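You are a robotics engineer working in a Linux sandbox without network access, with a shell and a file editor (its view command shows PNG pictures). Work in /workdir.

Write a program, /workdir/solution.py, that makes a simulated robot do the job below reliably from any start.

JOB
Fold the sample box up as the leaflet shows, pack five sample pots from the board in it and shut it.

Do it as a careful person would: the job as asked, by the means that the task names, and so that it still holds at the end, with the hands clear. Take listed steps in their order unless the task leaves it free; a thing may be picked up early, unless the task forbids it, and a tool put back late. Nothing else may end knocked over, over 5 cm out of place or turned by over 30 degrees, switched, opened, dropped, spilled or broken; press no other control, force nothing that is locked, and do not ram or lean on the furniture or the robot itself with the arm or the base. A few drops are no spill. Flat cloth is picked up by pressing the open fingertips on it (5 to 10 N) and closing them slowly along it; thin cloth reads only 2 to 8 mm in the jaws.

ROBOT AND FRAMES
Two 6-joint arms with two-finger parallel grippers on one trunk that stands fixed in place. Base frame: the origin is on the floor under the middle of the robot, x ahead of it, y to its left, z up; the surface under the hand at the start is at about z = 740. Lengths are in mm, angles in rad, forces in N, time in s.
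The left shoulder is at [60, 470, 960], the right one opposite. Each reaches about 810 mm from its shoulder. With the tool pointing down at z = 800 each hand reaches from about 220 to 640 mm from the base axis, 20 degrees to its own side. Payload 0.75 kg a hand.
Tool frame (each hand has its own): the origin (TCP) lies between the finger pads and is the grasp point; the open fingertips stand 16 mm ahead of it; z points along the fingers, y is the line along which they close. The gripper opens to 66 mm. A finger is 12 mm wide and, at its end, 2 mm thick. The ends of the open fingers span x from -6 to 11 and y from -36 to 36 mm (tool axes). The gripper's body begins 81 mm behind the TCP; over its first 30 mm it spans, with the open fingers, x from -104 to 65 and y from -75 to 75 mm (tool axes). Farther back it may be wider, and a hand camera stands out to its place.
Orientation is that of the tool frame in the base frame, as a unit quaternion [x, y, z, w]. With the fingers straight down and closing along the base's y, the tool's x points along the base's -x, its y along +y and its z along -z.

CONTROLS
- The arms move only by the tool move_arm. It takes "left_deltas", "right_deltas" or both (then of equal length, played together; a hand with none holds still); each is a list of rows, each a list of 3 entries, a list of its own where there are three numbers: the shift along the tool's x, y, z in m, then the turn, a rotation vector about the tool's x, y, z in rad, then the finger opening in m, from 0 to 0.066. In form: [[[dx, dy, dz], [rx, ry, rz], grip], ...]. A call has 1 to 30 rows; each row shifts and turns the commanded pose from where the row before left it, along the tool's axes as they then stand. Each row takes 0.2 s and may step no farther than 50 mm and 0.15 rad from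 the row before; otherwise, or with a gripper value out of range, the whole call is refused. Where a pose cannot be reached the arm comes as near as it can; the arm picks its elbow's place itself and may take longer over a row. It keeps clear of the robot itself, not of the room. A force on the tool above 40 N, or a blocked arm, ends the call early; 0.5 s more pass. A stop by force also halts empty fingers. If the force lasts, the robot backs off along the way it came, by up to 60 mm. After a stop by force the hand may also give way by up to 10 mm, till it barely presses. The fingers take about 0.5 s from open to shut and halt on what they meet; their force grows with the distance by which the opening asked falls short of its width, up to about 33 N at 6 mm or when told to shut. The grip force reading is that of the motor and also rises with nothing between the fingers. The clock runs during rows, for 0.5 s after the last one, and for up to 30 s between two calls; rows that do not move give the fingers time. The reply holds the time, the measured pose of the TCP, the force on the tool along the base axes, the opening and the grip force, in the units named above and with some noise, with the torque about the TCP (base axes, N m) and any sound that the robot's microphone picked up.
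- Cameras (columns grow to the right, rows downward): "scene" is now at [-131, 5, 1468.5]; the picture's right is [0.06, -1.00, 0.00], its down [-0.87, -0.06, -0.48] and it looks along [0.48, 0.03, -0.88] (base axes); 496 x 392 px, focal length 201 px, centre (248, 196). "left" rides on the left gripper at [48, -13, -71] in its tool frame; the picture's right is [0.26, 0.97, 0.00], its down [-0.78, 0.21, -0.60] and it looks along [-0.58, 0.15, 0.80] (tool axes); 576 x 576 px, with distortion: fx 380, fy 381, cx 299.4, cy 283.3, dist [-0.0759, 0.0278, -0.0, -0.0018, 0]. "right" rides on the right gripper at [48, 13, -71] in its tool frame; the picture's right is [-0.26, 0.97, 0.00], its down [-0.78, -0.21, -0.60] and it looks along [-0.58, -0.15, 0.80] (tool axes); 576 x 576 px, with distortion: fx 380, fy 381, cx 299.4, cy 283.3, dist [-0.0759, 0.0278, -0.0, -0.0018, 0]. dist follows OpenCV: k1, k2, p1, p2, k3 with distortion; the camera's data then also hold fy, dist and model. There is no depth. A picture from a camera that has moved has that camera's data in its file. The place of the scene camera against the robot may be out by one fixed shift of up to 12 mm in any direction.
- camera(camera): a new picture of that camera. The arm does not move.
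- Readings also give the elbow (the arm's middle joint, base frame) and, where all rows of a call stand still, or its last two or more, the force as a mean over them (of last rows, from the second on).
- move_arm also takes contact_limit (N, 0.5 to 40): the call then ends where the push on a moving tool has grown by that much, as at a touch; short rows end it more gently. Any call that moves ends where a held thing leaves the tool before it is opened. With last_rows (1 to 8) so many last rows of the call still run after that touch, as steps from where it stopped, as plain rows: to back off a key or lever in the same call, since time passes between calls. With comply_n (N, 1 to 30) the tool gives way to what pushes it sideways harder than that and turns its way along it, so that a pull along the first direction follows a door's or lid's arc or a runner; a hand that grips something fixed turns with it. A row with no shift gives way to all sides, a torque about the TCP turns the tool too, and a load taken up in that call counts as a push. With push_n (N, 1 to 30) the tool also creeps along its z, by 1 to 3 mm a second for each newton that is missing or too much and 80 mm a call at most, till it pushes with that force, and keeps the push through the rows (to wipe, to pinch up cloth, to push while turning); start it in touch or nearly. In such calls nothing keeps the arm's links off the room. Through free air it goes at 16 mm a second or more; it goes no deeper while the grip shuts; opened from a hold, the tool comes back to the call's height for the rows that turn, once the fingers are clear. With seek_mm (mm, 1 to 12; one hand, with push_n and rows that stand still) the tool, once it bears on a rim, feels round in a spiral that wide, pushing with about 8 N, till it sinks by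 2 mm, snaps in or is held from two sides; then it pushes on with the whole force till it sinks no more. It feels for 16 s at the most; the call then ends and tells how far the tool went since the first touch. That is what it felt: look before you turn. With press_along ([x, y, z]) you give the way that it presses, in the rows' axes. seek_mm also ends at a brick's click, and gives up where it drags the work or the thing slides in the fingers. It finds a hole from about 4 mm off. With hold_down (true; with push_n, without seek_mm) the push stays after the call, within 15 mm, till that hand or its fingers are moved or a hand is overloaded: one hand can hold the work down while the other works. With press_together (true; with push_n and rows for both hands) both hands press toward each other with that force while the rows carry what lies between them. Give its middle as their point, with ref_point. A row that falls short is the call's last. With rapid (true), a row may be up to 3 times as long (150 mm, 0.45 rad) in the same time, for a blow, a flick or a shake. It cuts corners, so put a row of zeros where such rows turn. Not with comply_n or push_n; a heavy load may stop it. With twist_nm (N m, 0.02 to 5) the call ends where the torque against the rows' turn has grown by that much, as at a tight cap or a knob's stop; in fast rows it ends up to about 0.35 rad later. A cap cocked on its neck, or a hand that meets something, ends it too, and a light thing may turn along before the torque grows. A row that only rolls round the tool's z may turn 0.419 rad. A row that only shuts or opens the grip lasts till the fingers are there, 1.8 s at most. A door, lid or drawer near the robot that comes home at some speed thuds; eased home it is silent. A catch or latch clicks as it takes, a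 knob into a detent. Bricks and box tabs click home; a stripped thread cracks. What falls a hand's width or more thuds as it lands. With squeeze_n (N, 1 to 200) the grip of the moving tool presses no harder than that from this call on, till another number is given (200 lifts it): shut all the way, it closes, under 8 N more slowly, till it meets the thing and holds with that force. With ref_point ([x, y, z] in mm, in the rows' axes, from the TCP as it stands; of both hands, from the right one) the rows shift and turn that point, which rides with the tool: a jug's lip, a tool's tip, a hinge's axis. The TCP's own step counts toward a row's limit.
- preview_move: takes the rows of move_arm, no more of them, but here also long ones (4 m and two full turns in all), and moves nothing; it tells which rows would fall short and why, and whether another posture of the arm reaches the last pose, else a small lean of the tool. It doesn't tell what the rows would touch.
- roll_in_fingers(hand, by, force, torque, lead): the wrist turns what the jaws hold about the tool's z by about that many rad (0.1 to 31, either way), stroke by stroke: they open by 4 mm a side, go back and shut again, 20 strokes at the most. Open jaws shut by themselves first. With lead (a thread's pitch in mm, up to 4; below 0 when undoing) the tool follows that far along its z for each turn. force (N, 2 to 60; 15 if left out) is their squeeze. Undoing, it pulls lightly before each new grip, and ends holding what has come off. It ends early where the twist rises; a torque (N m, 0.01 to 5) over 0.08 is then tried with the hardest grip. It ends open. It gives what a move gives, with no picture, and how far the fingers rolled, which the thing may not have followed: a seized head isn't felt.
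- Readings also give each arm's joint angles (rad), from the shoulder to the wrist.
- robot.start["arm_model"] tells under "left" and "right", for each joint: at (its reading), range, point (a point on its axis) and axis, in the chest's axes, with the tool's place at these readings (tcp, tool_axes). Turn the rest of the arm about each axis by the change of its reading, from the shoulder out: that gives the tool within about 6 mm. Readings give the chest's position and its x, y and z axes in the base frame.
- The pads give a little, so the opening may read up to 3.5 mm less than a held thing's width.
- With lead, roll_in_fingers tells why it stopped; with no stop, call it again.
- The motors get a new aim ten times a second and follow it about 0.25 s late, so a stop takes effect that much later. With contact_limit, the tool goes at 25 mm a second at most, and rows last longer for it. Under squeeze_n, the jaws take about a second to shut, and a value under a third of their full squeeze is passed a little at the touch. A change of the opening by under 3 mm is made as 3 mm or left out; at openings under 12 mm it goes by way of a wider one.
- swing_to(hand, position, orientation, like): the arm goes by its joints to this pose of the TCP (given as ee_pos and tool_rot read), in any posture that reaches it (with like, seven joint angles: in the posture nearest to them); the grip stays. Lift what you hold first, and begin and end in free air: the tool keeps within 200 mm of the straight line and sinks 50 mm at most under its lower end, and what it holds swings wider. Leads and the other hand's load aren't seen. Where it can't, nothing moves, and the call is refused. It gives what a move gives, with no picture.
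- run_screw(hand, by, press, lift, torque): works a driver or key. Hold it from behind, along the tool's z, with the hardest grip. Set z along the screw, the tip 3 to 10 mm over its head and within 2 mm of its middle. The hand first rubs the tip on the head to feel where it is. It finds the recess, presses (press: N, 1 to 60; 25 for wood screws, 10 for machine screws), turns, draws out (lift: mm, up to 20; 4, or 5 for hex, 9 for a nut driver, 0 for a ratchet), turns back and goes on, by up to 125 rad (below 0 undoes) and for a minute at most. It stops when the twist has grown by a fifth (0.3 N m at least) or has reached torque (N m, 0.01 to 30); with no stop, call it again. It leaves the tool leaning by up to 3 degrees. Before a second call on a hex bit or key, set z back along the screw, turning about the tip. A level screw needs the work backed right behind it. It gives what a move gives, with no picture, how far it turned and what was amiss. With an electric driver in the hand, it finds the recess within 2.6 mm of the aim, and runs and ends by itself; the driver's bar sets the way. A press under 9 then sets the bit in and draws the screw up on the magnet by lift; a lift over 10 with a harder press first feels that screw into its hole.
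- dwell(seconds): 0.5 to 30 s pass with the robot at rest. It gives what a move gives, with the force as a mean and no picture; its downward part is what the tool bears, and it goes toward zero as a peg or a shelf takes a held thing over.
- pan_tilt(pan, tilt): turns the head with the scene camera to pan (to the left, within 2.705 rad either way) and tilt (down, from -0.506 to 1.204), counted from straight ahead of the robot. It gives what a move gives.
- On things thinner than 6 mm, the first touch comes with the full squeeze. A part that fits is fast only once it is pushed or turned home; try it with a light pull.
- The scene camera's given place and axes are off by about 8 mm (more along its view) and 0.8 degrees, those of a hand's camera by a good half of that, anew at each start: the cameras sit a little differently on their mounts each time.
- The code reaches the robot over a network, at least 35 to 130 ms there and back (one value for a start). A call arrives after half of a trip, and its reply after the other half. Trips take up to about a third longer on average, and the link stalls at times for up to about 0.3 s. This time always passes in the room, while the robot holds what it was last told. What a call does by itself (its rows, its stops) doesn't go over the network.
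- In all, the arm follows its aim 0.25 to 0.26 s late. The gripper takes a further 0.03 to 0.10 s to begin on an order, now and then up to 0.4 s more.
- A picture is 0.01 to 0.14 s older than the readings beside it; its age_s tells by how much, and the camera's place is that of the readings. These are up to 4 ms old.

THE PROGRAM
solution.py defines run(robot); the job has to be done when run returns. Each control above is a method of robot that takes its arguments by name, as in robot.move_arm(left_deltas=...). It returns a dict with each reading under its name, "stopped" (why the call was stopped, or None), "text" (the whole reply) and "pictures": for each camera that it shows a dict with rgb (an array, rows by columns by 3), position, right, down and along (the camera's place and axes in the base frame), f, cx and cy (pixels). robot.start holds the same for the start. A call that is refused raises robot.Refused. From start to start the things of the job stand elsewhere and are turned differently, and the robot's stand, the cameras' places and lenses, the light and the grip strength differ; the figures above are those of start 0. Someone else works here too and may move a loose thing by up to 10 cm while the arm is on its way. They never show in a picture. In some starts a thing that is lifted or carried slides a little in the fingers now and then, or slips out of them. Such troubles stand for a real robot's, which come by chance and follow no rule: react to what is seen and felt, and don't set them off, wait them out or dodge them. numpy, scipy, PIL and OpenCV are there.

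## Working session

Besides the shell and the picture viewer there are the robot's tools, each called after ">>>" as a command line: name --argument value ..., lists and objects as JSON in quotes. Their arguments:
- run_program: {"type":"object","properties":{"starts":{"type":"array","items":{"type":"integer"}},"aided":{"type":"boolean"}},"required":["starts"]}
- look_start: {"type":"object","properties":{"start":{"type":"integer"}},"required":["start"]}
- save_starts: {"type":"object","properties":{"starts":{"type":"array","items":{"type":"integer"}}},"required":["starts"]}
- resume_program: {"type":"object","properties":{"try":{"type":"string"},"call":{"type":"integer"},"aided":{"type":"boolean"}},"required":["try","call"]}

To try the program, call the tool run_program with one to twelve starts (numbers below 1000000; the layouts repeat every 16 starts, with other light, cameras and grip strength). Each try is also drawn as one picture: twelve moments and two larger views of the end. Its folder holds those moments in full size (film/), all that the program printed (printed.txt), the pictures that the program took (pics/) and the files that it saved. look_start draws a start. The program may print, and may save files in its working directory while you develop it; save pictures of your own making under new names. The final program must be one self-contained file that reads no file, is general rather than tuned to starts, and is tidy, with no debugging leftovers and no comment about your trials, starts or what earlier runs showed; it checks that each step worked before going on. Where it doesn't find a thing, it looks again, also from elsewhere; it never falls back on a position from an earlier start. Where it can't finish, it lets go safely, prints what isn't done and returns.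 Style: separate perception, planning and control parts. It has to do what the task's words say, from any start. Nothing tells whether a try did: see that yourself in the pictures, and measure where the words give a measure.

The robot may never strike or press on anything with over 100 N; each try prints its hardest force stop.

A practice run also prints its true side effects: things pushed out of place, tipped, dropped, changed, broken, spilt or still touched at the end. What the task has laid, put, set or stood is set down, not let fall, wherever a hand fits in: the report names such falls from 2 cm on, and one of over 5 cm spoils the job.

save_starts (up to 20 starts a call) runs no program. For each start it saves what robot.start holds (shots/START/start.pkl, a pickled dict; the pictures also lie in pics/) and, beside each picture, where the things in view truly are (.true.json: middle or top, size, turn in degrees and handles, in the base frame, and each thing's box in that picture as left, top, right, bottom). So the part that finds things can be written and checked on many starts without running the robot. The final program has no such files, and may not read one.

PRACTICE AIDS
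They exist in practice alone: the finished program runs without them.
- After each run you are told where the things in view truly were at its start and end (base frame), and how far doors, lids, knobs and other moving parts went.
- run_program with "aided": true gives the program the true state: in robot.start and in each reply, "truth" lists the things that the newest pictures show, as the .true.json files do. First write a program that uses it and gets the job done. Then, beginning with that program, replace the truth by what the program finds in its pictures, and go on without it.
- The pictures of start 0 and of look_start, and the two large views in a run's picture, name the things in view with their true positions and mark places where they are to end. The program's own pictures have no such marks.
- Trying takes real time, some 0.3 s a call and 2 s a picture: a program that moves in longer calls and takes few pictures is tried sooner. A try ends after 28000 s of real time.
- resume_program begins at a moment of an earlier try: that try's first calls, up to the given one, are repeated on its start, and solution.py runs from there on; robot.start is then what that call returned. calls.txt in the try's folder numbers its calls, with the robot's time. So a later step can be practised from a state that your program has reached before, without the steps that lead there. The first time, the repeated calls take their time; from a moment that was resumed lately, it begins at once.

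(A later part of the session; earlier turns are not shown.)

```bash
cd /workdir; cat src/d_control.py; sed -n 1,250p src/e_job.py
```

```text
# ======================================================================================================================
# Control
# ======================================================================================================================

SAG = np.array([0.0, 2.1, 2.0, 6.0, 3.0, 0.0]) / 1000
FRICTION = np.array([0.3, 5.6, 4.5, 2.3, 3.3, 2.5]) / 1000
FRICTION_PER_LOAD = np.array([0.0, 1.0, 1.0, 5.0, 3.0, 0.0]) / 1000
ROW_SHIFT, ROW_TURN, ROW_JOINT, ROWS_PER_CALL, MOST_PAUSES, MOST_ERROR = 42.0, 0.14, 0.17, 30, 8, 9.0


@dataclass
class Servo:
    """What is known of one arm: the joint angles ordered and aimed at, and the way that each joint last went."""
    ordered: np.ndarray
    aim: np.ndarray
    grip: float
    drift: np.ndarray = field(default_factory=lambda: np.zeros(6))
    in_step: bool = False


class Rig:
    """Moves the soft arms to true poses, allowing for their calibration, sag, friction and load."""

    def __init__(self, robot):
        self.robot, self.reading, self.clicks = robot, robot.start, 0
        self.calibration = first_calibrations(robot.start)
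        self.servo = {hand: Servo(self.read_joints(hand), self.read_joints(hand), self.gap(hand)) for hand in HANDS}

    def forget_calibration(self):
        self.calibration = first_calibrations(self.robot.start)

    def read_joints(self, hand):
        return read_joints(self.reading, hand)

    def joints(self, hand):
        return self.read_joints(hand) + self.calibration[hand].joints

    def gap(self, hand):
        return read_gap(self.reading, hand)

    def balls(self, hand):
        return Arm(hand, self.joints(hand)).balls(self.gap(hand))[None]

    def force(self, hand):
        return np.array(self.reading[hand + '_ft_force'], float)

    def torque(self, hand):
        return np.array(self.reading[hand + '_torque'], float)

    def pose(self, hand, side=0):
        """Where the hand truly is, as a stroke of one pose."""
        arm, gap = Arm(hand, self.joints(hand)), self.gap(hand)
        tip = arm.tcp + self.calibration[hand].shift + arm.rot @ fingertip(arm.rot, side, gap)
        return Stroke.of_tip(tip, arm.rot, gap, side, self.servo[hand].grip)

    def locate(self, hand, stroke):
        """Where the point of the hand truly is that the stroke's last pose has as its tip."""
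        now = self.pose(hand)
        return now.tcp[0] + now.rot[0] @ stroke.rot[-1].T @ (stroke.tip[-1] - stroke.tcp[-1])

    def within_reach(self, hand, stroke):
        return joint_room(hand, solve_arm(hand, stroke.tcp - self.calibration[hand].shift, stroke.rot)) > -15

    def follow(self, hand, stroke, **options):
        """Plays a stroke; tells whether it ran to its end."""
        calibration = self.calibration[hand]
        if not self.within_reach(hand, stroke).all():
            raise Trouble(f'a pose is beyond the reach of the {hand} arm')
        joints = solve_arm(hand, stroke.tcp - calibration.shift, stroke.rot)
        load = Arm(hand, joints).torques(stroke.tip - calibration.shift, stroke.force)
        return self.follow_joints(hand, joints, stroke.grip, load, **options)

    def follow_joints(self, hand, joints, grips, load=0.0, carrying=False, **options):
        """Unless a thing is being carried, it is no reason to stop that the fingers lose touch."""
        servo, other = self.servo[hand], self.servo[OTHER[hand]]
        orders, grips = self.orders_for(hand, joints, load), np.broadcast_to(grips, len(joints))
        done, pauses = 0, 0
        while done < len(orders):
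            rows, served, kept = [], [], other.ordered
            for number in range(done, len(orders)):
                more = self.rows_between(hand, servo.ordered, orders[number], grips[number])
                if len(rows) + len(more) > ROWS_PER_CALL and rows:
                    break
                rows, served = rows + more, served + [number] * len(more)
                servo.ordered, servo.grip = orders[number], float(grips[number])
            done = served[-1] + 1
            if not self.call('move_arm', **{hand + '_deltas': rows}, **options):
                row, pauses = re.search(r'row (\d+).*left the tool', self.reading['stopped']), pauses + 1
                if carrying or not row or pauses > MOST_PAUSES:
                    return False
                self.restore(OTHER[hand], kept)
                done = min(served[int(row[1]) - 1] + 1, len(orders) - 1)
        return True

    def orders_for(self, hand, joints, load):
        servo, aims = self.servo[hand], joints - self.calibration[hand].joints
        weights = Arm(hand, joints).weight_torques()
        orders = aims + load / JOINT_STIFFNESS - SAG * weights
        for aim, order, weight in zip(aims, orders, weights):
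            servo.drift, servo.aim = np.clip(servo.drift + (aim - servo.aim) / 0.004, -1, 1), aim
            order += servo.drift * (FRICTION + FRICTION_PER_LOAD * np.abs(weight))
        return np.clip(orders, JOINT_RANGE[:, 0] + 0.002, JOINT_RANGE[:, 1] - 0.002)

    def restore(self, hand, order):
        """Gives a hand back the order that a stop has taken from it."""
        servo = self.servo[hand]
        rows, servo.ordered = self.rows_between(hand, servo.ordered, order, servo.grip), order
        self.call('move_arm', **{hand + '_deltas': rows})

    @staticmethod
    def rows_between(hand, start, end, grip):
        for count in itertools.count(max(1, int(np.ceil(np.abs(end - start).max() / ROW_JOINT)))):
            arm = Arm(hand, np.linspace(start, end, count + 1))
            back = np.swapaxes(arm.rot[:-1], 1, 2)
            shifts, turns = rotate(back, np.diff(arm.tcp, axis=0)), to_rotvec(back @ arm.rot[1:])
            if np.linalg.norm(shifts, axis=1).max() <= ROW_SHIFT and np.linalg.norm(turns, axis=1).max() <= ROW_TURN:
                return [[list(shift / 1000), list(by), float(grip) / 1000] for shift, by in zip(shifts, turns)]

    def call(self, control, **arguments):
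        try:
            self.reading = getattr(self.robot, control)(**arguments)
        except self.robot.Refused as refusal:
            for hand in HANDS:
                self.lose_step(hand)
            raise Trouble(f'{control} was refused: {refusal}') from None
        self.clicks += str(self.reading.get('heard')).count('click')
        if self.reading['stopped']:
            for hand in HANDS:
                self.lose_step(hand)
        return not self.reading['stopped']

    def lose_step(self, hand):
        """After a stop the robot holds the arm where it is, without pushing; its aim is no longer known exactly."""
        servo, joints = self.servo[hand], self.read_joints(hand)
        servo.ordered, servo.in_step = joints - SAG * Arm(hand, self.joints(hand)).weight_torques(), False

    def regain_step(self, hand):
        """In free air, sets the robot's aim to the one on record, which rows can only change by steps."""
        servo = self.servo[hand]
        if not servo.in_step:
            arm = Arm(hand, servo.ordered)
            servo.in_step = self.call('swing_to', hand=hand, position=arm.tcp.tolist(),
                                      orientation=Rotation.from_matrix(arm.rot).as_quat().tolist())

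    def move(self, hand, stroke, **options):
        if not self.follow(hand, stroke, **options):
            raise Trouble(f'the {hand} hand was stopped: {self.reading["stopped"]}')

    def wait(self, seconds):
        self.call('dwell', seconds=seconds)

    def touch(self, hand, stroke):
        """Follows a stroke that ends on a level surface, and sets the hand's height by it; tells the error found."""
        calibration = self.calibration[hand]
        self.move(hand, stroke)
        error = self.locate(hand, stroke)[2] - stroke.tip[-1, 2]
        if abs(error) > MOST_ERROR:
            raise Trouble(f'the {hand} hand has not come down where it should')
        calibration.shift, self.servo[hand].aim = calibration.shift - Z * error, self.read_joints(hand)
        return error

    def press(self, hand, pose, newtons):
        """Feels for the level surface that the pose names, from just above it, and presses a fingertip on it."""
        calibration, shift = self.calibration[hand], self.calibration[hand].shift
        try:
            error = self.touch(hand, pose[[0] * 3].shifted(vectors(0, 0, [6, 3, 1])) + pose.pushing(-3 * Z))
            error += self.touch(hand, pose[[0, 0]].pushing(-newtons * Z))
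            if abs(error) > MOST_ERROR or self.force(hand)[2] < newtons / 4:
                raise Trouble(f'the {hand} hand does not press where it should')
        except Trouble:
            calibration.shift = shift
            raise

    def picture(self, camera):
        self.wait(0.5)
        reply = self.robot.camera(camera=camera)
        return View(camera, reply['pictures'][camera], self.reading, self.calibration)


# ======================================================================================================================
# The job: looking after the world
# ======================================================================================================================

WELL_SEEN, SEEN, FEW_EDGES, MOVED = 0.6, 0.45, 60, 15.0


class Astray(Trouble):
    """A thing is not where it was; nothing has been touched."""


class NoPot(Astray):
    """There is no pot where one was seen."""


class Bench:
    """Keeps the picture of the world up to date, and moves the hands about in it."""

    def __init__(self, robot):
        self.rig, self.world, self.false_alarm = Rig(robot), None, False

    def travel(self, hand, joints, grip, laden=False):
        rig = self.rig
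        rig.regain_step(hand)
        route = plan_travel(hand, rig.joints(hand), joints, max(grip, rig.gap(hand)), self.world, rig.balls(OTHER[hand]), laden)
        if not rig.follow_joints(hand, route, grip, carrying=laden):
            raise Trouble(f'the {hand} arm was stopped on its way: {rig.reading["stopped"]}')

    def park(self, hand):
        if np.abs(self.rig.joints(hand) - park_joints(hand))[:3].max() > 0.1:
            self.travel(hand, park_joints(hand), self.rig.servo[hand].grip)

    def reach(self, hand, stroke, laden=False):
        """Travels to where a stroke begins."""
        joints = solve_arm(hand, stroke.tcp[0] - self.rig.calibration[hand].shift, stroke.rot[0])
        self.travel(hand, joints, stroke.grip[0], laden)

    def withdraw(self, hand):
        """Wherever a hand is at work, it opens a little and draws back along its fingers."""
        rig = self.rig
        now, gap = rig.pose(hand), rig.gap(hand)
        if now.tip[0, 2] < TABLE_Z + 180 and now.rot[0, 2, 2] < 0:
            gaps = np.minimum(gap + np.array([3, 6, 10, 14, 18]), FULL_GAP)
            opened = replace(now[[0] * 5], gap=gaps, grip=gaps).shifted(vectors(0, 0, [0, 1, 2, 3, 4]))
            away = opened + opened.onward(80 * unit(Z - now.rot[0, :, 2]), 12)
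            rig.follow(hand, away[:max(1, np.argmin(np.r_[rig.within_reach(hand, away), False]))])

    def view(self, hand, points, distance, taken=()):
        rig = self.rig
        joints = plan_view(hand, rig.calibration[hand].seat, points, distance, self.world, rig.balls(OTHER[hand]),
                           rig.joints(hand), taken)
        if joints is None:
            raise Trouble(f'the {hand} camera cannot be brought over the place')
        self.travel(hand, joints, FULL_GAP)
        return rig.picture(hand)

    def survey(self):
        """Finds all things, and calibrates arms and cameras on the flat blank, which must lie still meanwhile."""
        rig = self.rig
        for hand in HANDS:
            rig.regain_step(hand)
            rig.follow_joints(hand, park_joints(hand)[None], FULL_GAP)
        for pan in (None, None, 0.25, -0.2, 0.0):
            if pan is not None:
                rig.call('pan_tilt', pan=pan, tilt=1.05)
            rig.forget_calibration()
            scene = rig.picture('scene')
            blank = find_blank(scene)
            self.world = blank and find_world(scene, blank.box)
            if self.world and self.calibrate_on(blank, scene):
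                scene = rig.picture('scene')
                box, share = fit_box(scene, blank.box, ())
                self.note('survey', share, apart(box, blank.box))
                self.world = find_world(scene, blank.box)
                if self.world and share > SEEN and apart(box, blank.box) < 5:
                    return
        raise Trouble('the blank and the board are not to be found')

    def calibrate_on(self, blank, scene):
        views = [scene]
        for hand in HANDS:
            taken = []
            for distance in (330, 260, 260, 300):
                view = self.view(hand, blank.box.rim(50), distance, taken)
                if not taken:
                    find_mount(view)
                taken.append(view)
                if match_view(view, blank, self.world.fixtures()) > WELL_SEEN:
                    views.append(view)
                    calibrate(views, blank)
            self.park(hand)
            self.note('views', len(views))
            if sum(view.camera == hand for view in views) < 3:
                return False
        return True

    def sight(self, view, reach=0, sweep=0, in_doubt=(), held=()):
        screens = [*self.world.screens(), *held]
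        if reach:
            return find_box(view, self.world.box, screens, reach, sweep, in_doubt)
        return fit_box(view, self.world.box, screens)

    def look(self, in_doubt=()):
        """Finds the box anew, and the angles of the panels in doubt; gives the last view and the box as seen in it."""
        hand = min(HANDS, key=lambda hand: np.linalg.norm(SHOULDER[hand] - self.world.box.frame.origin))
        taken, sights = [], []
        self.park(OTHER[hand])
        while len(sights) < (3 if in_doubt else 1):
            missed = len(taken) - len(sights)
            if missed > 3:
                raise Trouble('the box is not to be seen as it should be')
            if missed % 2 and not sights:
                self.park(hand)
                box, share = self.sight(self.rig.picture('scene'), 130 * (missed + 1) / 2, 60 * missed, in_doubt)
                self.world = self.world.at(box.place) if share > SEEN else self.world
            taken.append(self.view(hand, self.world.box.rim(50), 350, taken))
            box, share = self.sight(taken[-1], 54, 24, in_doubt)
            if share > WELL_SEEN - 0.04 * missed:
                sights.append((taken[-1], box))
                self.world = self.world.at(box.place)
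        self.world = self.world.bent(find_angles(sights, self.world.screens(), in_doubt))
        return sights[-1]

    def pots_in_box(self, view):
        frame = self.world.box.frame
        return [frame.into(foot)[:2] for foot in find_pots(view, frame.origin[:2], (100, 100), CARD) if self.world.in_box(foot)]

    def loose_pots(self, view, middle, reach):
        """The pots outside the box that the view shows near a place, but for those that the box itself would hide."""
        feet = [self.world.foot(x, y) for x, y, _ in find_pots(view, middle, reach, CARD * 2, 0.5) if self.world.may_stand(x, y)]
        return [foot for foot in feet
                if not any(solid.hides(view.frame().origin, foot + POT_HEIGHT * Z) for solid in self.world.box.solids().values())]

    def watch_board(self):
        """Finds the loose pots and their board anew, if the scene shows that they have moved."""
        for hand in HANDS:
            self.park(hand)
        scene, known = self.rig.picture('scene'), self.world.pots
        pots = self.loose_pots(scene, *SEARCHED)[:len(known)]
        if known and len(pots) == len(known) and cdist(pots, known).min(1).max() > MOVED / 2:
            self.world.board = refind_board(scene, self.world.board)
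            self.world.pots = [self.world.foot(x, y) for x, y, _ in pots]
            self.note('BOARD', self.world.board, cdist(pots, known).min(1))

    def take_stock(self, false_pots=()):
        """Finds the pots anew: in the box, then in the scene, then with the hands' cameras from all over the table."""
        def add(view, middle, reach):
            for foot in self.loose_pots(view, middle, reach):
                if (len(self.world.pots) + len(self.world.packed) < POT_COUNT
                        and all(np.linalg.norm(foot - other) > POT_RADIUS for other in [*self.world.pots, *false_pots])):
                    self.world.pots.append(foot)

        packed = self.pots_in_box(self.look()[0])
        self.world = replace(self.world, pots=[], packed=packed)
        for hand in HANDS:
            self.park(hand)
        scene = self.rig.picture('scene')
        self.world.board = refind_board(scene, self.world.board)
        add(scene, *SEARCHED)
        for x, y in [self.world.board[:2], self.world.box.place[:2], *grid((330, 560), (-200, 50, 300, 520))]:
            if len(self.world.pots) + len(self.world.packed) >= POT_COUNT:
                break
            hand = 'left' if y > 0 else 'right'
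            self.park(OTHER[hand])
            add(self.view(hand, vectors(*(grid((-90, 90), (-90, 90)) + (x, y)).T, TABLE_Z), 350), (x, y), (190, 190))
        self.note('stock', len(self.world.pots), len(self.world.packed))


# ======================================================================================================================
# The job: the steps
# ======================================================================================================================

SETTING_TIME, ONE_CARD, DOUBLE_WALL, JAMMED, POT_HELD = 6.0, (1.0, 5.0), (6.5, 13.0), 22.0, (32.0, 46.0)


class Hands(Bench):
    """Does single steps as they were planned, and feels whether they work."""

    def placed(self, plan):
        frame = self.world.box.frame @ plan.way.frame
        return {name: stroke.placed(frame) for name, stroke in plan.way.strokes.items()}

    def confirm(self, hand, held=()):
        """From where the hand is, and past what it holds, sees that the box is still there, and just where."""
        view = self.rig.picture(hand)
        if len(Sighting(view, BoxShape(self.world.box), [*self.world.screens(), *held]).visible()) < FEW_EDGES:
            return
        box, share = self.sight(view, held=held)
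        if share < WELL_SEEN:
            box, share = max((box, share), self.sight(view, 40, 16, held=held), key=lambda found: found[1])
        excused, self.false_alarm = self.false_alarm, False
        if share >= SEEN and apart(box, self.world.box) < 2 * MOVED:
            self.world = self.world.at(box.place)
        elif not excused:
            raise Astray('the box is not where it was')

    def begin(self, plan, first='descend'):
        """Brings the hands to their work, and gives the strokes for where the box is then seen to be."""
        rig, other = self.rig, OTHER[plan.hand]
        self.park(other)
        self.reach(plan.hand, self.placed(plan)[first])
        if plan.hold:
            self.reach(other, plan.hold.shifted(70 * Z))
        self.confirm(plan.hand)
        if plan.hold:
            rig.move(other, plan.hold.shifted(70 * Z).onward(-58 * Z, 20))
            rig.press(other, plan.hold, 20)
        return self.placed(plan)

    def let_go(self, plan):
        if plan.hold:
            self.rig.move(OTHER[plan.hand], plan.hold + plan.hold.onward(70 * Z, 15))
            self.park(OTHER[plan.hand])

    def expect(self, hand, least, most, complaint):
        self.note(complaint[:14], self.rig.gap(hand))
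        if not least <= self.rig.gap(hand) <= most:
            raise Trouble(complaint)

    def level(self, plan, strokes):
        """Seats one fingertip after the other; gives the strokes, turned by as much as the hand was out of level."""
        rig, hand = self.rig, plan.hand
        axis = (self.world.box.frame @ plan.way.frame).rot[:, 1]
        rig.move(hand, strokes['descend'])
        for _ in range(3):
            rig.press(hand, strokes['outer seat'], SEAT_PUSH)
            bias = -rig.touch(hand, strokes['inner seat']) / SEAT_LEVER
            self.note('seat', np.degrees(bias))
            strokes = {name: stroke.turned(from_rotvec(bias * axis)) for name, stroke in strokes.items()}
            if abs(np.degrees(bias)) < SEAT_ROCK / 2:
                return strokes
        raise Trouble('the fingers do not come to stand level')

    def pump(self, plan, pinch, rock, ease):
        """Rocks from where the fingers have come to stand; tells whether they still had the edge at the end."""
        rig, hand, crease = self.rig, plan.hand, self.world.box.frame @ plan.way.frame
        rig.move(hand, pinch, squeeze_n=8)
        gap, inward = rig.gap(hand), crease.rot[:, 0]
        wider = np.clip(gap - pinch.gap[-1], -8, 8)
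        slid = inward * ((rig.locate(hand, pinch.widened(wider)) - pinch.tip[-1]) @ inward)
        rig.move(hand, rock.widened(wider).shifted(slid).pushing(rock.force + firming(hand, crease)), squeeze_n=10)
        rig.wait(1.5)
        held = rig.gap(hand) > gap - 4.8
        self.note('rock', wider, rig.gap(hand) - gap, crease.into(SHOULDER[hand])[0].round(), rig.force(hand)[2])
        rig.move(hand, ease.widened(wider).shifted(slid))
        return held

    def prise(self, plan, strokes, angle):
```

```bash
cd /workdir; sed -n 250,580p src/e_job.py; cat dev/h.py dev/full.py mk.sh
```

```text
    def prise(self, plan, strokes, angle):
        """Lifts a flap off the table, from the angle that it has. A lift in which the edge seems to slip is done again."""
        lifts = sum(name.startswith('pinch') for name in strokes)
        for number in range(np.searchsorted([*FLAP_LIFTS[1:], FLAP_LIFTS[-1] + 14], angle + 3), lifts):
            for _ in range(1 if number else 3):
                if self.pump(plan, *(strokes[f'{name} {number}'] for name in ('pinch', 'rock', 'ease'))):
                    break

    def fold_flap(self, plan, step):
        rig, hand = self.rig, plan.hand
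        strokes = self.level(plan, self.begin(plan))
        self.prise(plan, strokes, self.world.box.angles[step.panels[0]])
        rig.move(hand, strokes['fork'])
        rig.move(hand, strokes['shut'], squeeze_n=25)
        self.expect(hand, *ONE_CARD, 'the flap is not between the fingers')
        rig.move(hand, strokes['fold'])
        rig.wait(SETTING_TIME)
        self.expect(hand, *ONE_CARD, 'the flap has left the fingers')
        rig.move(hand, strokes['return'])
        if 'crease' in strokes:
            rig.move(hand, strokes['part'])
            rig.press(hand, strokes['anchor'], 18)
            rig.move(hand, strokes['crease'], squeeze_n=25)
            rig.wait(SETTING_TIME)
            self.note('peak')
        rig.move(hand, strokes['leave'])

    def fold_ear(self, plan, step):
        rig, hand = self.rig, plan.hand
        strokes = self.begin(plan)
        first = int(np.searchsorted([end - 25 for _, _, end, _ in EAR_SWEEPS[:-1]], self.world.box.angles[step.panels[0]]))
        for sweep in range(first, len(EAR_SWEEPS)):
            if sweep == first:
                rig.move(hand, strokes[f'anchor {sweep}'][[0] * 3].shifted(vectors(0, 0, [75, 45, 15])))
            rig.press(hand, strokes[f'anchor {sweep}'], 16)
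            rig.move(hand, strokes[f'sweep {sweep}'], squeeze_n=20)
            rig.wait(SETTING_TIME / (len(EAR_SWEEPS) - sweep))
            self.expect(hand, ONE_CARD[0], JAMMED, 'the ear has not come along')
            rig.move(hand, strokes[f'return {sweep}'])

    def fold_wall(self, plan, step):
        rig, hand = self.rig, plan.hand
        strokes = self.begin(plan)
        rig.move(hand, strokes['descend'] + strokes['hold'], squeeze_n=25)
        self.expect(hand, *ONE_CARD, 'the wall is not between the fingers')
        rig.move(hand, strokes['leave'])

    def fold_front(self, plan, step):
        """Goes on from where the three panels of the front wall stand."""
        rig, hand = self.rig, plan.hand
        wall, top, inner = (self.world.box.angles[name] for name in FRONT[:3])
        flat = wall < 25 and top == 0
        strokes = self.begin(plan, 'descend' if flat else 'enter')
        if flat:
            strokes = self.level(plan, strokes)
            self.prise(plan, strokes, inner)
            rig.move(hand, strokes['stand'])
            rig.wait(SETTING_TIME / 2)
            self.note('stood')
        rig.move(hand, strokes['sink' if flat else 'enter'])
        if top == 0:
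            rig.move(hand, strokes['clamp'], squeeze_n=200)
            self.expect(hand, *ONE_CARD, 'the inner wall is not between the fingers')
            rig.move(hand, strokes['twist'])
            rig.wait(SETTING_TIME)
            self.expect(hand, ONE_CARD[0], DOUBLE_WALL[0], 'the inner wall has left the fingers')
            self.world = self.world.bent({'wall top': rest_angle(90)})
            rig.move(hand, strokes['part'])
        self.roll_over(hand, strokes)
        self.let_go(plan)

    def roll_over(self, hand, strokes):
        """Takes the inner wall down over the ears, and works it lower till its tabs click."""
        rig, clicks = self.rig, self.rig.clicks
        rig.move(hand, strokes['rear'] + strokes['roll'], squeeze_n=200)
        self.note('rolled')
        rig.move(hand, strokes['squeeze'])
        self.expect(hand, *DOUBLE_WALL, 'the inner wall has not come down')
        self.world = self.world.bent({'wall top': 80.0})
        for shears in range(1, 7):
            rig.move(hand, strokes['shear'])
            self.note('sheared', rig.gap(hand))
            rig.move(hand, strokes['regrip'])
            if shears > 2 and rig.clicks > clicks:
                break
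        rig.move(hand, strokes['leave'])
        if rig.clicks == clicks:
            raise Trouble('the tabs have not clicked')

    def fold_back(self, plan, step):
        rig, hand = self.rig, plan.hand
        strokes = self.begin(plan)
        rig.move(hand, strokes['descend'] + strokes['hold'], squeeze_n=12)
        self.expect(hand, *ONE_CARD, 'the wing is not between the fingers')
        rig.move(hand, strokes['rise'])
        rig.wait(SETTING_TIME)
        self.expect(hand, *ONE_CARD, 'the wing has left the fingers')
        rig.move(hand, strokes['sink'] + strokes['leave'])
        self.let_go(plan)

    def fold_lid(self, plan, step):
        rig, back, front = self.rig, plan.hand, plan.partner.hand
        tucking = self.begin(plan.partner)
        self.reach(back, self.placed(plan)['descend'])
        self.confirm(back)
        sweeping = self.placed(plan)
        rig.move(front, tucking['descend'])
        rig.move(back, sweeping['descend'] + sweeping['sweep'])
        self.note('swept')
        for name in ('around', 'take', 'push', 'tuck', 'slip', 'press'):
            rig.move(front, tucking[name])
            self.note(name, rig.force(front) @ self.world.box.frame.rot)
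        rig.wait(SETTING_TIME)
        rig.move(front, tucking['leave'])
        rig.move(back, sweeping['leave'])
        rig.wait(SETTING_TIME)

    def slide(self, plan, places):
        """Takes hold of the box and moves it through these places."""
        rig, hand = self.rig, plan.hand
        strokes = self.begin(plan)
        home = self.world.box.frame.inverse()
        rig.move(hand, strokes['descend'])
        if plan.way.touching:
            rig.move(hand, strokes['hold'], squeeze_n=25)
            self.expect(hand, *ONE_CARD, 'the wall is not between the fingers')
            held = strokes['hold'][-1].shifted(2 * Z)
        else:
            rig.press(hand, strokes['hold'], 12)
            held = strokes['hold']
        path = [held.placed(on_table(place) @ home) for place in places[1:]]
        path = sum(path[1:], path[0])
        if not plan.way.touching:
            path = path.pushing(6 * unit(np.diff(path.tip, axis=0, prepend=held.tip)) - 12 * Z)
        self.world = self.world.at(places[len(places) // 2])
        rig.move(hand, path)
        self.world = self.world.at(places[-1])
        rig.move(hand, self.placed(plan)['leave'])

    def spot_pot(self, hand, foot):
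        """Where the pot truly stands that is expected at this foot, or None."""
        seen = find_pots(self.rig.picture(hand), foot[:2], (24, 24), foot[2] - TABLE_Z)
        return seen[0] if seen else None

    def pick(self, plan):
        rig, hand = self.rig, plan.hand
        self.park(OTHER[hand])
        self.reach(hand, plan.pick.shifted(plan.start + HOVER * Z))
        foot = self.spot_pot(hand, plan.start)
        if foot is None:
            raise NoPot('a pot is not where it was')
        self.note('pot', foot - plan.start)
        self.world = self.world.without(plan.start)
        pick = plan.pick.shifted(foot)
        rig.move(hand, pick.shifted(HOVER * Z).onward(-HOVER * Z, 20))
        rig.move(hand, replace(pick, grip=np.zeros(1))[[0] * 5], squeeze_n=15)
        self.expect(hand, *POT_HELD, 'the pot is not between the fingers')
        return foot

    def set_down(self, hand, pose):
        """Lowers the held pot from above, till the hand has this pose, and lets go of it."""
        held = replace(pose, grip=np.zeros(1))
        self.rig.move(hand, held.shifted(HOVER * Z).onward((8 - HOVER) * Z, 18) + held.shifted(8 * Z).onward(-10 * Z, 3.5), carrying=True)
        self.rig.move(hand, pose[[0] * 3] + pose.onward(HOVER * Z, 20))

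    def carry(self, plan):
        """A pot that cannot be taken to its goal is put back."""
        rig, hand, box = self.rig, plan.hand, self.world.box
        home, goal = plan.pick.shifted(self.pick(plan)), plan.goal
        try:
            rig.move(hand, replace(home, grip=np.zeros(1)).onward(HOVER * Z, 16), carrying=True)
            self.reach(hand, replace(plan.place, grip=np.zeros(1)).shifted(goal + HOVER * Z), laden=True)
            if self.world.in_box(goal):
                self.confirm(hand, [pot_solid(goal + HOVER * Z, 4)])
                goal = self.world.box.frame.out(box.frame.into(goal))
            self.expect(hand, *POT_HELD, 'the pot has slipped')
        except Trouble:
            rig.wait(1)
            if rig.gap(hand) > POT_HELD[0]:
                self.reach(hand, replace(home, grip=np.zeros(1)).shifted(HOVER * Z), laden=True)
                self.set_down(hand, home)
            raise
        self.set_down(hand, plan.place.shifted(goal))
        foot = self.spot_pot(hand, goal)
        if foot is None:
            raise Trouble('the pot does not stand where it was put')
        self.note('stands', foot - goal)
        if self.world.in_box(foot):
            self.world.packed.append(self.world.box.frame.into(foot)[:2])
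        else:
            self.world.pots.append(foot)


# ======================================================================================================================
# The job: order, checks and second tries
# ======================================================================================================================

MOST_TROUBLES = 25


class Job(Hands):
    def __init__(self, robot):
        super().__init__(robot)
        self.done, self.spent, self.troubles = set(), [], 0

    def work(self):
        self.survey()
        self.fold(FOLDING, CLOSING)
        self.pack()
        self.fold(CLOSING)

    def left_undone(self):
        steps = [step.name for step in sum(FOLDING, [])] + ['pots'] + [step.name for step in sum(CLOSING, [])]
        return [name for name in steps if name not in self.done]

    def agenda(self, groups):
        return [group for group in ([step for step in group if step.name not in self.done] for group in groups) if group]

    def fold(self, groups, later=()):
        """Works through groups of steps; those of one group may come in any order."""
        while self.agenda(groups):
            plan = step = None
            try:
                plan, step = self.next_step(self.agenda([*groups, *later]))
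                self.mark_before(plan, step)
                getattr(self, 'fold_' + step.kind)(plan, step)
                self.check(step)
            except Trouble as trouble:
                touched = plan is not None and not isinstance(trouble, Astray)
                if touched:
                    self.spent.append(plan.way)
                self.recover(trouble, step.panels if touched else ())
                if not touched or step.kind == 'lid' or not step.holds(self.world.box):
                    continue
            self.done.add(step.name)
            self.mark(step.name)

    def check(self, step):
        """Sees that the panels have stayed where the step has taken them. A lid that is shut hides the pots."""
        before, self.world = self.world.box, self.world.bent(step.result)
        view, seen = self.look()
        if step.kind == 'lid':
            seen = seen.bent({'lid': 0.0} if len(self.pots_in_box(view)) > 1 else find_angles([(view, seen)], (), ('lid',)))
        self.note('seen', *[seen.angles[name] for name in step.panels])
        if not step.holds(seen) or apart(seen, before) > 2 * MOVED:
            raise Trouble(f'the {step.name} may not have stayed')

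    def pack(self):
        """Packs the pots, where the lid is to be shut if the box can be taken there, and counts them."""
        false_pots, placed = [], False
        while 'pots' not in self.done:
            plan = None
            try:
                self.take_stock(false_pots)
                if len(self.world.packed) >= POT_COUNT:
                    self.done.add('pots')
                elif not placed:
                    placed = True
                    self.move_box(CLOSING)
                self.mark('before pots')
                while len(self.world.packed) < POT_COUNT:
                    plan = plan_packing(self.world)
                    if plan is None:
                        placed = False
                        raise Trouble('no pot is in sight and in reach')
                    self.carry(plan)
            except Trouble as trouble:
                if isinstance(trouble, NoPot):
                    false_pots = false_pots[-1:] + [plan.start]
                self.recover(trouble)
        self.mark('pots')

    def recover(self, trouble, in_doubt=()):
        """Takes the hands away and finds the box anew; gives up when there has been too much trouble."""
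        while True:
            self.note('TROUBLE', str(trouble))
            self.troubles += 1
            if self.troubles > MOST_TROUBLES:
                raise trouble
            try:
                for hand in HANDS:
                    self.withdraw(hand)
                before = self.world.box
                self.look(in_doubt)
                self.false_alarm = isinstance(trouble, Astray) and apart(before, self.world.box) < MOVED / 2
                self.note('found', *[self.world.box.angles[name] for name in in_doubt])
                return
            except Trouble as more:
                trouble = more

    def next_step(self, agenda):
        """A plan for one of the steps that are due, after moving the box if that makes room for it."""
        for least in (GOOD_ROOM, -np.inf):
            plans = [(choose([way for way in step.ways if way not in self.spent] or step.ways, self.world, AMPLE - 5)
                      or choose(step.ways, self.world), step) for step in agenda[0]]
            plans = [(plan, step) for plan, step in plans if plan and plan.merit >= least]
            if plans:
                return max(plans, key=lambda entry: entry[0].merit)
            self.move_box(agenda)
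        raise Trouble(f'the {agenda[0][0].name} cannot be reached')

    def move_box(self, agenda):
        self.watch_board()
        path = plan_station(self.world, agenda)
        self.note('station', *([] if path is None else [path[-1]]))
        while path is not None and len(path) > 1:
            plan, part = plan_slide(self.world, path)
            if not plan:
                return
            self.slide(plan, part)
            self.look()
            if apart(self.world.box, self.world.box.at(part[-1])) > 3 * MOVED:
                raise Trouble('the box has not followed the hand')
            path = path[len(part) - 1:]

    def stand_clear(self):
        for move, hand in itertools.product((self.withdraw, self.park), HANDS) if self.world else ():
            with contextlib.suppress(Trouble):
                move(hand)


def run(robot):
    job = Job(robot)
    try:
        job.work()
    except Trouble as trouble:
        print(f'Giving up: {trouble}. Not done: {", ".join(job.left_undone())}.')
    finally:
        job.stand_clear()


# ---- development harness ----
import pickle,glob,io,time,os,traceback
np.set_printoptions(precision=1,suppress=True,linewidth=220)
G=globals()
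import builtins,sys
OUT=[]
def print(*a,**k):
    OUT.append(' '.join(map(str,a)))
    if LOUD: builtins.print(*a,**k)
LOUD=False
def fail():
    t=traceback.format_exc(limit=-3);OUT.append(t);builtins.print(' | '.join(l.strip() for l in t.split('\n') if l.strip().startswith(('File','<','T','V','I','K','A','N')))[-400:])
class Pk(pickle.Pickler):
    def persistent_id(s,o):
        if isinstance(o,type) and G.get(o.__name__) is o and o.__module__==Trouble.__module__: return o.__name__
        if isinstance(o,Spy): return 'ROBOT'
class Up(pickle.Unpickler):
    robot=None
    def persistent_load(s,n): return s.robot if n=='ROBOT' else G[n]
def dumps(o): f=io.BytesIO();Pk(f).dump(o);return f.getvalue()
def loads(b,robot=None): u=Up(io.BytesIO(b));u.robot=robot;return u.load()
def ab(k): return ''.join(w[0] for w in k.split()).upper() if k!='lid' else 'LID'
class Spy:
    def __init__(s,robot):
        s.r,s.Refused,s.start,s.truth,s.n=robot,robot.Refused,robot.start,{},0;s.log=[];s.take(robot.start)
    def take(s,r):
        pots=[t for t in r.get('truth') or [] if t['name']=='sample pot' and 'centre' in t]
        if pots: s.truth['pots']=pots
        for t in r.get('truth') or []: s.truth[t['name'].replace('sample box ','')]=t
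        s.time=r.get('time',getattr(s,'time',0));s.last=r
    def __getattr__(s,k):
        f=getattr(s.r,k)
        def g(**kw):
            r=f(**kw);s.n+=1;s.take(r)
            s.log.append(f"{s.n} {k} "+' '.join(f"{h[0]} {np.round(r[h+'_ee_pos'],1)} F{np.round(r[h+'_ft_force'])} g{r[h+'_finger_gap']}" for h in HANDS if h+'_deltas' in kw)+f" {len(kw.get('left_deltas',kw.get('right_deltas',[])))}")
            if r.get('stopped') and 'left the tool' not in r['stopped']: print('\n'.join('      '+l for l in s.log[-3:]))
            if r.get('stopped'): print('   STOP',s.n,k,r['stopped'][:90])
            snd=[l for l in r.get('text','').split('\n') if re.search('click|sound|hear|thud|crack|microph',l)]
            if snd: print('   SOUND',s.n,snd,[k for k in r if re.search('sound|hear|mic',k)])
            if 'short' in r.get('text',''): print('   SHORT',s.n,[l for l in r['text'].split('\n') if 'short' in l][0][:160])
            return r
        return g
    def box(s):
        t=s.truth['sample box'];return Box(*t['centre'][:2],t['yaw'],{n:s.truth.get(n,{}).get('now',0.) for n in list(PANELS)[1:]})
LAST={}
def show(b):
    ch={k:a for k,a in b.angles.items() if abs(a-LAST.get(k,0))>1.5};LAST.update(ch)
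    return f"{b.x:.0f},{b.y:.0f},{b.yaw:.0f} "+' '.join(f'{ab(k)}:{a:.0f}' for k,a in ch.items())
class Dev(Job):
    cheat=False;quiet=False;film=();false_alarm=False
    def __init__(s,robot,prev=None):
        s.spy=Spy(robot);s.marks={};s.looks=[];s.stage=None;s.extra={}
        if not robot.start.get('time',1)>0: Job.__init__(s,s.spy)
        else:
            for f in sorted(glob.glob('/workdir/runs/*/marks.pkl'))[::-1]:
                s.marks=pickle.load(open(f,'rb'))
                if any(abs(v[0]-robot.start['time'])<.35 for v in s.marks.values()): print(f);break
            else: raise Trouble('no mark')
            s.stage=min(list(s.marks)[::-1],key=lambda k:abs(s.marks[k][0]-robot.start['time']));t,s.spy.n,b=s.marks[s.stage]
            print('resume',s.stage,t,robot.start['time']);st,T=loads(b,s.spy);s.__dict__.update(st);s.spy.truth={**T,**s.spy.truth}
            s.marks={k:v for k,v in s.marks.items() if v[0]<=t}
    def state(s): return {k:v for k,v in s.__dict__.items() if k not in('spy','marks','looks','stage')}
    def mark(s,name):
        while name in s.marks: name+="'"
        r=s.rig.reading;s.rig.reading={k:v for k,v in r.items() if k!='pictures'}
        s.marks[name]=(s.spy.time,s.spy.n,dumps((s.state(),s.spy.truth)));s.rig.reading=r
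        print(f'== {name} call {s.spy.n} t {s.spy.time:.0f}',show(s.spy.box()) if 'sample box' in s.spy.truth else '')
    def do(s,name,f,*a):
        if name in s.marks: return
        f(*a);s.mark(name)
    def note(s,tag,*v):
        if not s.quiet: print('  ',tag,*[x if isinstance(x,str) else np.round(x,1) for x in v],'|',show(s.spy.box()) if 'sample box' in s.spy.truth else '')
    def tip(s,tag,hand,side=0):
        F=s.spy.box().frame;p=s.rig.pose(hand,side);s.note(f'{tag} {hand[0]}',F.into(p.tip[0]),s.rig.force(hand)@F.rot,s.rig.gap(hand))
    def trace(s,tag,hand,stroke,parts=1,**kw):
        for rows in np.array_split(np.arange(len(stroke)),parts):
            part=stroke[rows];s.rig.move(hand,part,**kw);F=s.world.box.frame
            s.note(tag,F.into(part.tip[-1]).round(),'err',(s.rig.locate(hand,part)-part.tip[-1])@F.rot,'F',(s.rig.force(hand)@F.rot).round(),s.rig.gap(hand))
            if s.film: s.spy.camera(camera=hand);print('      ',' '.join(f'{ab(k)} {s.spy.box().frame.into(s.spy.truth[k]["centre"]).round()}' for k in s.film))
    def sight(s,view,reach=0,sweep=0,in_doubt=(),held=()):
        aided='sample box' in s.spy.truth
        s.looks.append(dumps(dict(n=s.spy.n,world=s.world,reach=reach,in_doubt=in_doubt,truth=s.spy.box() if aided else None,views=[packview(view)])))
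        b,share=Job.sight(s,view,reach,sweep,in_doubt,held)
        if aided:
            t=s.spy.box();d=b.place-t.place;d[2]=wrap(d[2])
            print('   fit',s.spy.n,view.camera[0],reach,f'{share:.2f}',d,' '.join(f'{ab(k)}:{a-t.angles[k]:+.0f}' for k,a in b.angles.items() if abs(a-t.angles[k])>6))
        else: print('   fit',s.spy.n,view.camera[0],reach,f'{share:.2f}',b.place)
        return b,share
    def mark_before(s,plan,step):
        print('  plan',step.name,plan.hand,round(plan.merit),plan.way.cost);s.mark('before '+step.name)
    def carry(s,plan):
        print('  carry',plan.hand,plan.start.round(),plan.goal.round(),round(plan.merit),'lean',np.degrees(np.arccos(-plan.pick.rot[0,2,2])).round())
        Job.carry(s,plan);s.mark('pot')
    def work(s):
        if s.world is None: s.survey();s.mark('survey')
        s.fold(FOLDING,CLOSING)
        if 'pots' not in s.done: s.pack()
        s.fold(CLOSING)
    def save(s):
        open('out.txt','w').write('\n'.join(OUT)+'\n');open('log.txt','w').write('\n'.join(s.spy.log));pickle.dump(s.marks,open('marks.pkl','wb'));pickle.dump(s.looks,open('looks.pkl','wb'))
def packview(v):
    d=dict(v.__dict__);d['tones']=cv2.imencode('.jpg',np.clip(np.exp(v.tones)-10,0,255).round().astype(np.uint8),[1,97,cv2.IMWRITE_JPEG_SAMPLING_FACTOR,cv2.IMWRITE_JPEG_SAMPLING_FACTOR_444])[1];d['blind']=np.packbits(v.blind);return d
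def unpackview(d):
    v=View.__new__(View);v.__dict__.update(d);v.tones=np.log(cv2.imdecode(d['tones'],1).astype(np.float32)+10);v.blind=np.unpackbits(d['blind'])[:v.tones[...,0].size].reshape(v.tones.shape[:2])>0;return v
MOST_TROUBLES=12
def run(robot):
    j=Dev(robot);t=time.time()
    try: j.work();j.stand_clear()
    except Exception: fail()
    finally:
        builtins.print(len(j.done),'done',j.troubles,'troubles',j.left_undone()[:1],f'{time.time()-t:.0f}s');j.save()
#!/bin/bash
cd /workdir; cat src/a_base.py src/b_vision.py src/c_plan.py src/d_control.py src/e_job.py dev/h.py "$@" > solution.py; python -c "exec(open('solution.py').read())"
```

```bash
cd /workdir; cat src/b_vision.py | sed -n 1,270p
```

```text
# ======================================================================================================================
# Perception: models of the things are laid over the pictures and moved until their edges match
# ======================================================================================================================

# How the logarithms of red, green and blue rise from the surroundings into a thing; UNKNOWN takes any change.
CARD_TONE, BOARD_TONE, WHITE_TONE, UNKNOWN = np.array([[-1.2, 3.4, -1.2], [-3, 6.3, -3], [0, 0, 0.8], [0, 0, 0]])
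ANY_TONES = np.array([[0, 1, 0], [-1, 2, -1], [1.5, 0, -1.5]], np.float32)
CLEAR_EDGE = 0.2
JOINT_DOUBT = np.radians([0.5, 1.2, 1.5, 2.0, 3.0, 2.0])
MOUNT_DOUBT = {'scene': (8, 8, 8, 0.8, 0.8, 0.8), 'left': (4, 4, 4, 0.3, 0.3, 0.3), 'right': (4, 4, 4, 0.3, 0.3, 0.3)}
POSE_DOUBT = (0.8, 0.8, 0.8, 0.2, 0.2, 0.2)
SEARCHED = (440, 0), (250, 560)


@dataclass
class Calibration:
    """Where a camera is said to sit on its hand, and how the arm and the camera differ from what is said."""
    seat: Frame = None
    joints: np.ndarray = field(default_factory=lambda: np.zeros(6))
    shift: np.ndarray = field(default_factory=lambda: np.zeros(3))
    mount: np.ndarray = field(default_factory=lambda: np.zeros(6))


def read_pose(reading, hand):
    return np.array(reading[hand + '_ee_pos'], float), Rotation.from_quat(reading[hand + '_tool_rot']).as_matrix()


def read_joints(reading, hand):
    return solve_arm(hand, *read_pose(reading, hand))


def read_gap(reading, hand):
    return float(np.clip(reading[hand + '_finger_gap'], 0, FULL_GAP))


def read_camera(picture):
    axes = Rotation.from_matrix(np.column_stack([picture['right'], picture['down'], picture['along']]))
    return Frame(np.array(picture['position'], float), axes.as_matrix())


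def first_calibrations(start):
    seats = {hand: Frame(*read_pose(start, hand)).inverse() @ read_camera(start['pictures'][hand]) for hand in HANDS}
    return {camera: Calibration(seats.get(camera)) for camera in ('scene',) + HANDS}


class View:
    """One picture and the place of the camera that took it."""

    def __init__(self, camera, picture, reading, calibrations):
        self.camera, self.calibrations = camera, calibrations
        self.tones = np.log(cv2.GaussianBlur(picture['rgb'].astype(np.float32), (0, 0), 0.8) + 10)
        self.focal = np.array([picture['f'], picture.get('fy', picture['f'])])
        self.centre = np.array([picture['cx'], picture['cy']])
        self.distortion = np.array(picture.get('dist', np.zeros(5)), float)
        self.joints = {hand: read_joints(reading, hand) for hand in HANDS}
        self.gaps = {hand: read_gap(reading, hand) for hand in HANDS}
        self.mounted = calibrations[camera].seat or read_camera(picture)
        if camera in HANDS:
            tool = read_camera(picture) @ self.mounted.inverse()
            self.joints[camera] = solve_arm(camera, tool.origin, tool.rot)
        self.nudge = np.zeros(6)
        self.blind = self.find_blind()

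    def carrier(self):
        """The true frame of the hand that carries the camera."""
        if self.camera not in HANDS:
            return Frame.flat(0, 0, 0)
        calibration = self.calibrations[self.camera]
        arm = Arm(self.camera, self.joints[self.camera] + calibration.joints)
        return Frame(arm.tcp + calibration.shift, arm.rot) @ Frame.of_step(self.nudge)

    def frame(self):
        return self.carrier() @ self.mounted @ Frame.of_step(self.calibrations[self.camera].mount)

    def project(self, points):
        """Pixels of points given in the camera's frame."""
        flat = points[..., :2] / np.maximum(points[..., 2:], 1)
        x, y = flat[..., 0], flat[..., 1]
        k1, k2, p1, p2, _ = self.distortion
        r2 = np.minimum(x * x + y * y, 2.5)
        skew = np.stack([2 * p1 * x * y + p2 * (r2 + 2 * x * x), p1 * (r2 + 2 * y * y) + 2 * p2 * x * y], -1)
        return (flat * (1 + k1 * r2 + k2 * r2 * r2)[..., None] + skew) * self.focal + self.centre

    def rays(self, pixels):
        matrix = np.array([[self.focal[0], 0, self.centre[0]], [0, self.focal[1], self.centre[1]], Z])
        flat = cv2.undistortPoints(np.asarray(pixels, float).reshape(-1, 1, 2), matrix, self.distortion)[:, 0]
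        return unit(vectors(*flat.T, 1)) @ self.frame().rot.T

    def find_blind(self, cell=4):
        """The pixels in which the robot itself, or the rim of the picture, is in the way."""
        rows, columns = self.tones.shape[:2]
        grid = np.stack(np.meshgrid(np.arange(cell / 2, columns, cell), np.arange(cell / 2, rows, cell)), -1)
        eye, rays = self.frame().origin, self.rays(grid)
        blind = PLINTH.hides(eye, eye + 1500 * rays, 6)
        for hand in HANDS:
            if hand == self.camera:
                centres, radii = self.carrier().out(hand_balls(self.gaps[hand])) - eye, HAND_BALLS[:, 3] + 3
                centres, radii = centres[BALL_SIDES != 0], radii[BALL_SIDES != 0]
            else:
                arm = Arm(hand, self.joints[hand] + self.calibrations[hand].joints)
                centres, radii = arm.balls(self.gaps[hand]) - eye, BALL_RADII + 8
            ahead = np.maximum(rays @ centres.T, 0)
            blind |= ((centres ** 2).sum(-1) - ahead ** 2 < radii ** 2).any(-1)
        blind = cv2.resize(blind.reshape(grid.shape[:2]).astype(np.uint8), (columns, rows), interpolation=0)
        return np.pad(blind[3:-3, 3:-3], 3, constant_values=1) > 0

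    def index(self, pixels):
        rows, columns = self.blind.shape
        return (np.clip(pixels[..., 1] + 0.5, 0, rows - 1).astype(int),
                np.clip(pixels[..., 0] + 0.5, 0, columns - 1).astype(int))

    def match(self, inner, outer, tone):
        """For each row of pairs of points in the camera's frame, how well the pairs lie across edges."""
        inner, outer = self.index(self.project(inner)), self.index(self.project(outer))
        strength = edge_strength(self.tones[inner] - self.tones[outer], tone) / CLEAR_EDGE
        return (np.clip(strength - 0.4, -0.4, 1) * ~(self.blind[inner] | self.blind[outer])).mean(-1)


def edge_strength(change, tone):
    strength = (change * tone).sum(-1)
    return strength if tone.any(-1).all() else np.where(tone.any(-1), strength, np.linalg.norm(change @ ANY_TONES.T, axis=-1))


@dataclass
class Edges:
    """Points on the edges of a thing, each with the way along and out of the edge, its tone and the part it is on."""
    points: np.ndarray
    along: np.ndarray
    outward: np.ndarray
    tone: np.ndarray
    part: np.ndarray

    @staticmethod
    def of_outline(corners, step, tone, part=0, closed=True):
        """For corners that run counterclockwise round a flat face."""
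        corners = np.asarray(corners, float)
        ends = np.roll(corners, -1, axis=0)
        normal = unit(np.cross(corners - corners[0], ends - corners[0]).sum(0))
        points, along = [], []
        for a, b in zip(corners, ends if closed else ends[:-1]):
            count = int(np.linalg.norm(b - a) / step + 0.3)
            points += [a + (b - a) * (i + 0.5) / count for i in range(count)]
            along += [unit(b - a)] * count
        return Edges(np.array(points), np.array(along), np.cross(along, normal), np.tile(tone, (len(points), 1)),
                     np.full(len(points), part))

    def __len__(self):
        return len(self.points)

    def __add__(self, other):
        return Edges(*(np.concatenate(pair) for pair in zip(vars(self).values(), vars(other).values())))

    def __getitem__(self, chosen):
        return Edges(*(part[chosen] for part in vars(self).values()))

    def placed(self, frames):
        origins, rots = np.array([f.origin for f in frames])[self.part], np.array([f.rot for f in frames])[self.part]
        return Edges(rotate(rots, self.points) + origins, rotate(rots, self.along), rotate(rots, self.outward),
                     self.tone, np.zeros_like(self.part))


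class Shape:
    """A rigid thing on the table, with the numbers that place it: x, y and yaw."""

    def __init__(self, values, outline=None):
        self.values, self.outline = np.array(values, float), outline

    def frames(self, view):
        return [on_table(self.values[:3])]

    def edges(self, view):
        return self.outline


def trace_blank():
    """The edges of all panels, and for each point on a crease the number of the panel that turns about it."""
    def rectangle(xs, ys):
        return vectors(np.take(sorted(xs), (0, 1, 1, 0)), np.take(sorted(ys), (0, 0, 1, 1)), CARD)

    names, traced, creases = list(PANELS), [], []
    for number, (name, panel) in enumerate(PANELS.items()):
        corners = vectors(*panel.outline.T, CARD)
        if cv2.contourArea(panel.outline.astype(np.float32), oriented=True) < 0:
            corners = corners[::-1]
        edges = Edges.of_outline(corners, 5, CARD_TONE, number)
        crease = np.zeros(len(edges), int)
        for other, neighbour in enumerate(PANELS.values()):
            beyond = (edges.points + 1.2 * edges.outward)[:, :2]
            meets = [cv2.pointPolygonTest(neighbour.outline.astype(np.float32), tuple(p), False) > 0 for p in beyond]
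            if other != number:
                crease[meets] = max(number, other)
        if name == 'inner wall':
            on_tab = (np.abs(np.abs(edges.points[:, 0]) - np.mean(TAB_SPAN)) < np.ptp(TAB_SPAN) / 2)
            edges.points[on_tab & (edges.outward[:, 1] < -0.9), 1] -= TAB_LENGTH
        traced.append(edges)
        creases.append(crease)
    for side in (-1, 1):
        slot = Edges.of_outline(rectangle(np.multiply(side, SLOT_SPAN), SLOT_ROW), 4, -CARD_TONE, names.index('base'))
        traced.append(slot)
        creases.append(np.zeros(len(slot), int))
    return sum(traced[1:], traced[0]), np.concatenate(creases)


BLANK_EDGES, BLANK_CREASES = trace_blank()


class BoxShape(Shape):
    """The box, with the angle of every panel after its place. Panels in doubt, and what hangs on them, are left out."""

    def __init__(self, box, in_doubt=()):
        super().__init__(np.r_[box.place, list(box.angles.values())])
        self.shown = np.array([not set(lineage(name)) & set(in_doubt) for name in PANELS])

    @property
    def box(self):
        return Box(*self.values[:3], dict(zip(list(PANELS)[1:], self.values[3:])))

    def frames(self, view):
        return list(self.box.panel_frames().values())

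    def edges(self, view):
        frames, eye = self.frames(view), view.frame().origin
        angles = np.r_[90.0, self.values[3:]]
        marked = (np.abs(angles[BLANK_CREASES]) > 30) & self.shown[BLANK_CREASES] & self.shown[BLANK_EDGES.part]
        edges, creased = BLANK_EDGES[marked], BLANK_CREASES[marked] > 0
        raised = np.array([frame.rot[2, 2] < 0.97 or frame.out(PANELS[name].frame.origin)[2] > TABLE_Z + 8
                           for name, frame in zip(PANELS, frames)])[edges.part]
        edges.tone[raised | creased] = UNKNOWN
        edges.points[raised, 2] = CARD / 2
        placed = edges.placed(frames)
        near = placed.points + 5 * unit(eye - placed.points)
        hidden = [solid.hides(eye, near) & (edges.part != part)
                  for part, solid in enumerate(self.box.solids().values()) if self.shown[part]]
        return edges[~np.any(hidden, axis=0)]


class PotShape(Shape):
    """A pot, placed by x, y, an idle yaw and the height of its foot over the table."""

    def frames(self, view):
        return [Frame.flat(*self.values[:2], 0, TABLE_Z + self.values[3])]

    def edges(self, view):
        circle = np.linspace(0, 360, 36, endpoint=False)
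        outward = vectors(cosd(circle), sind(circle), 0)
        rim = Edges(POT_RADIUS * outward + POT_HEIGHT * Z, np.cross(Z, outward), outward,
                    np.tile(WHITE_TONE, (len(circle), 1)), np.zeros(len(circle), int))
        rim.points[outward @ self.frames(view)[0].into(view.frame().origin) > POT_RADIUS, 2] -= POT_LID
        return rim


class Fingers(Shape):
    """The two open fingers of the hand that carries the camera."""

    def frames(self, view):
        return [view.carrier()]

    def edges(self, view):
        lines = []
        for side in (-1, 1):
            inner, outer = vectors([-1.14, 9.12], side * (view.gaps[view.camera] / 2 - 0.18), TIP_AHEAD)
            corners = [inner + vectors(-10.2, 2.4 * side, -30), inner, outer, outer + vectors(5, 10.7 * side, -25)]
            lines.append(Edges.of_outline(corners, 1.6, UNKNOWN, closed=False))
        return lines[0] + lines[1]


class Sighting:
    """One thing in one view: where its edges should show, and where edges do show nearby."""
```

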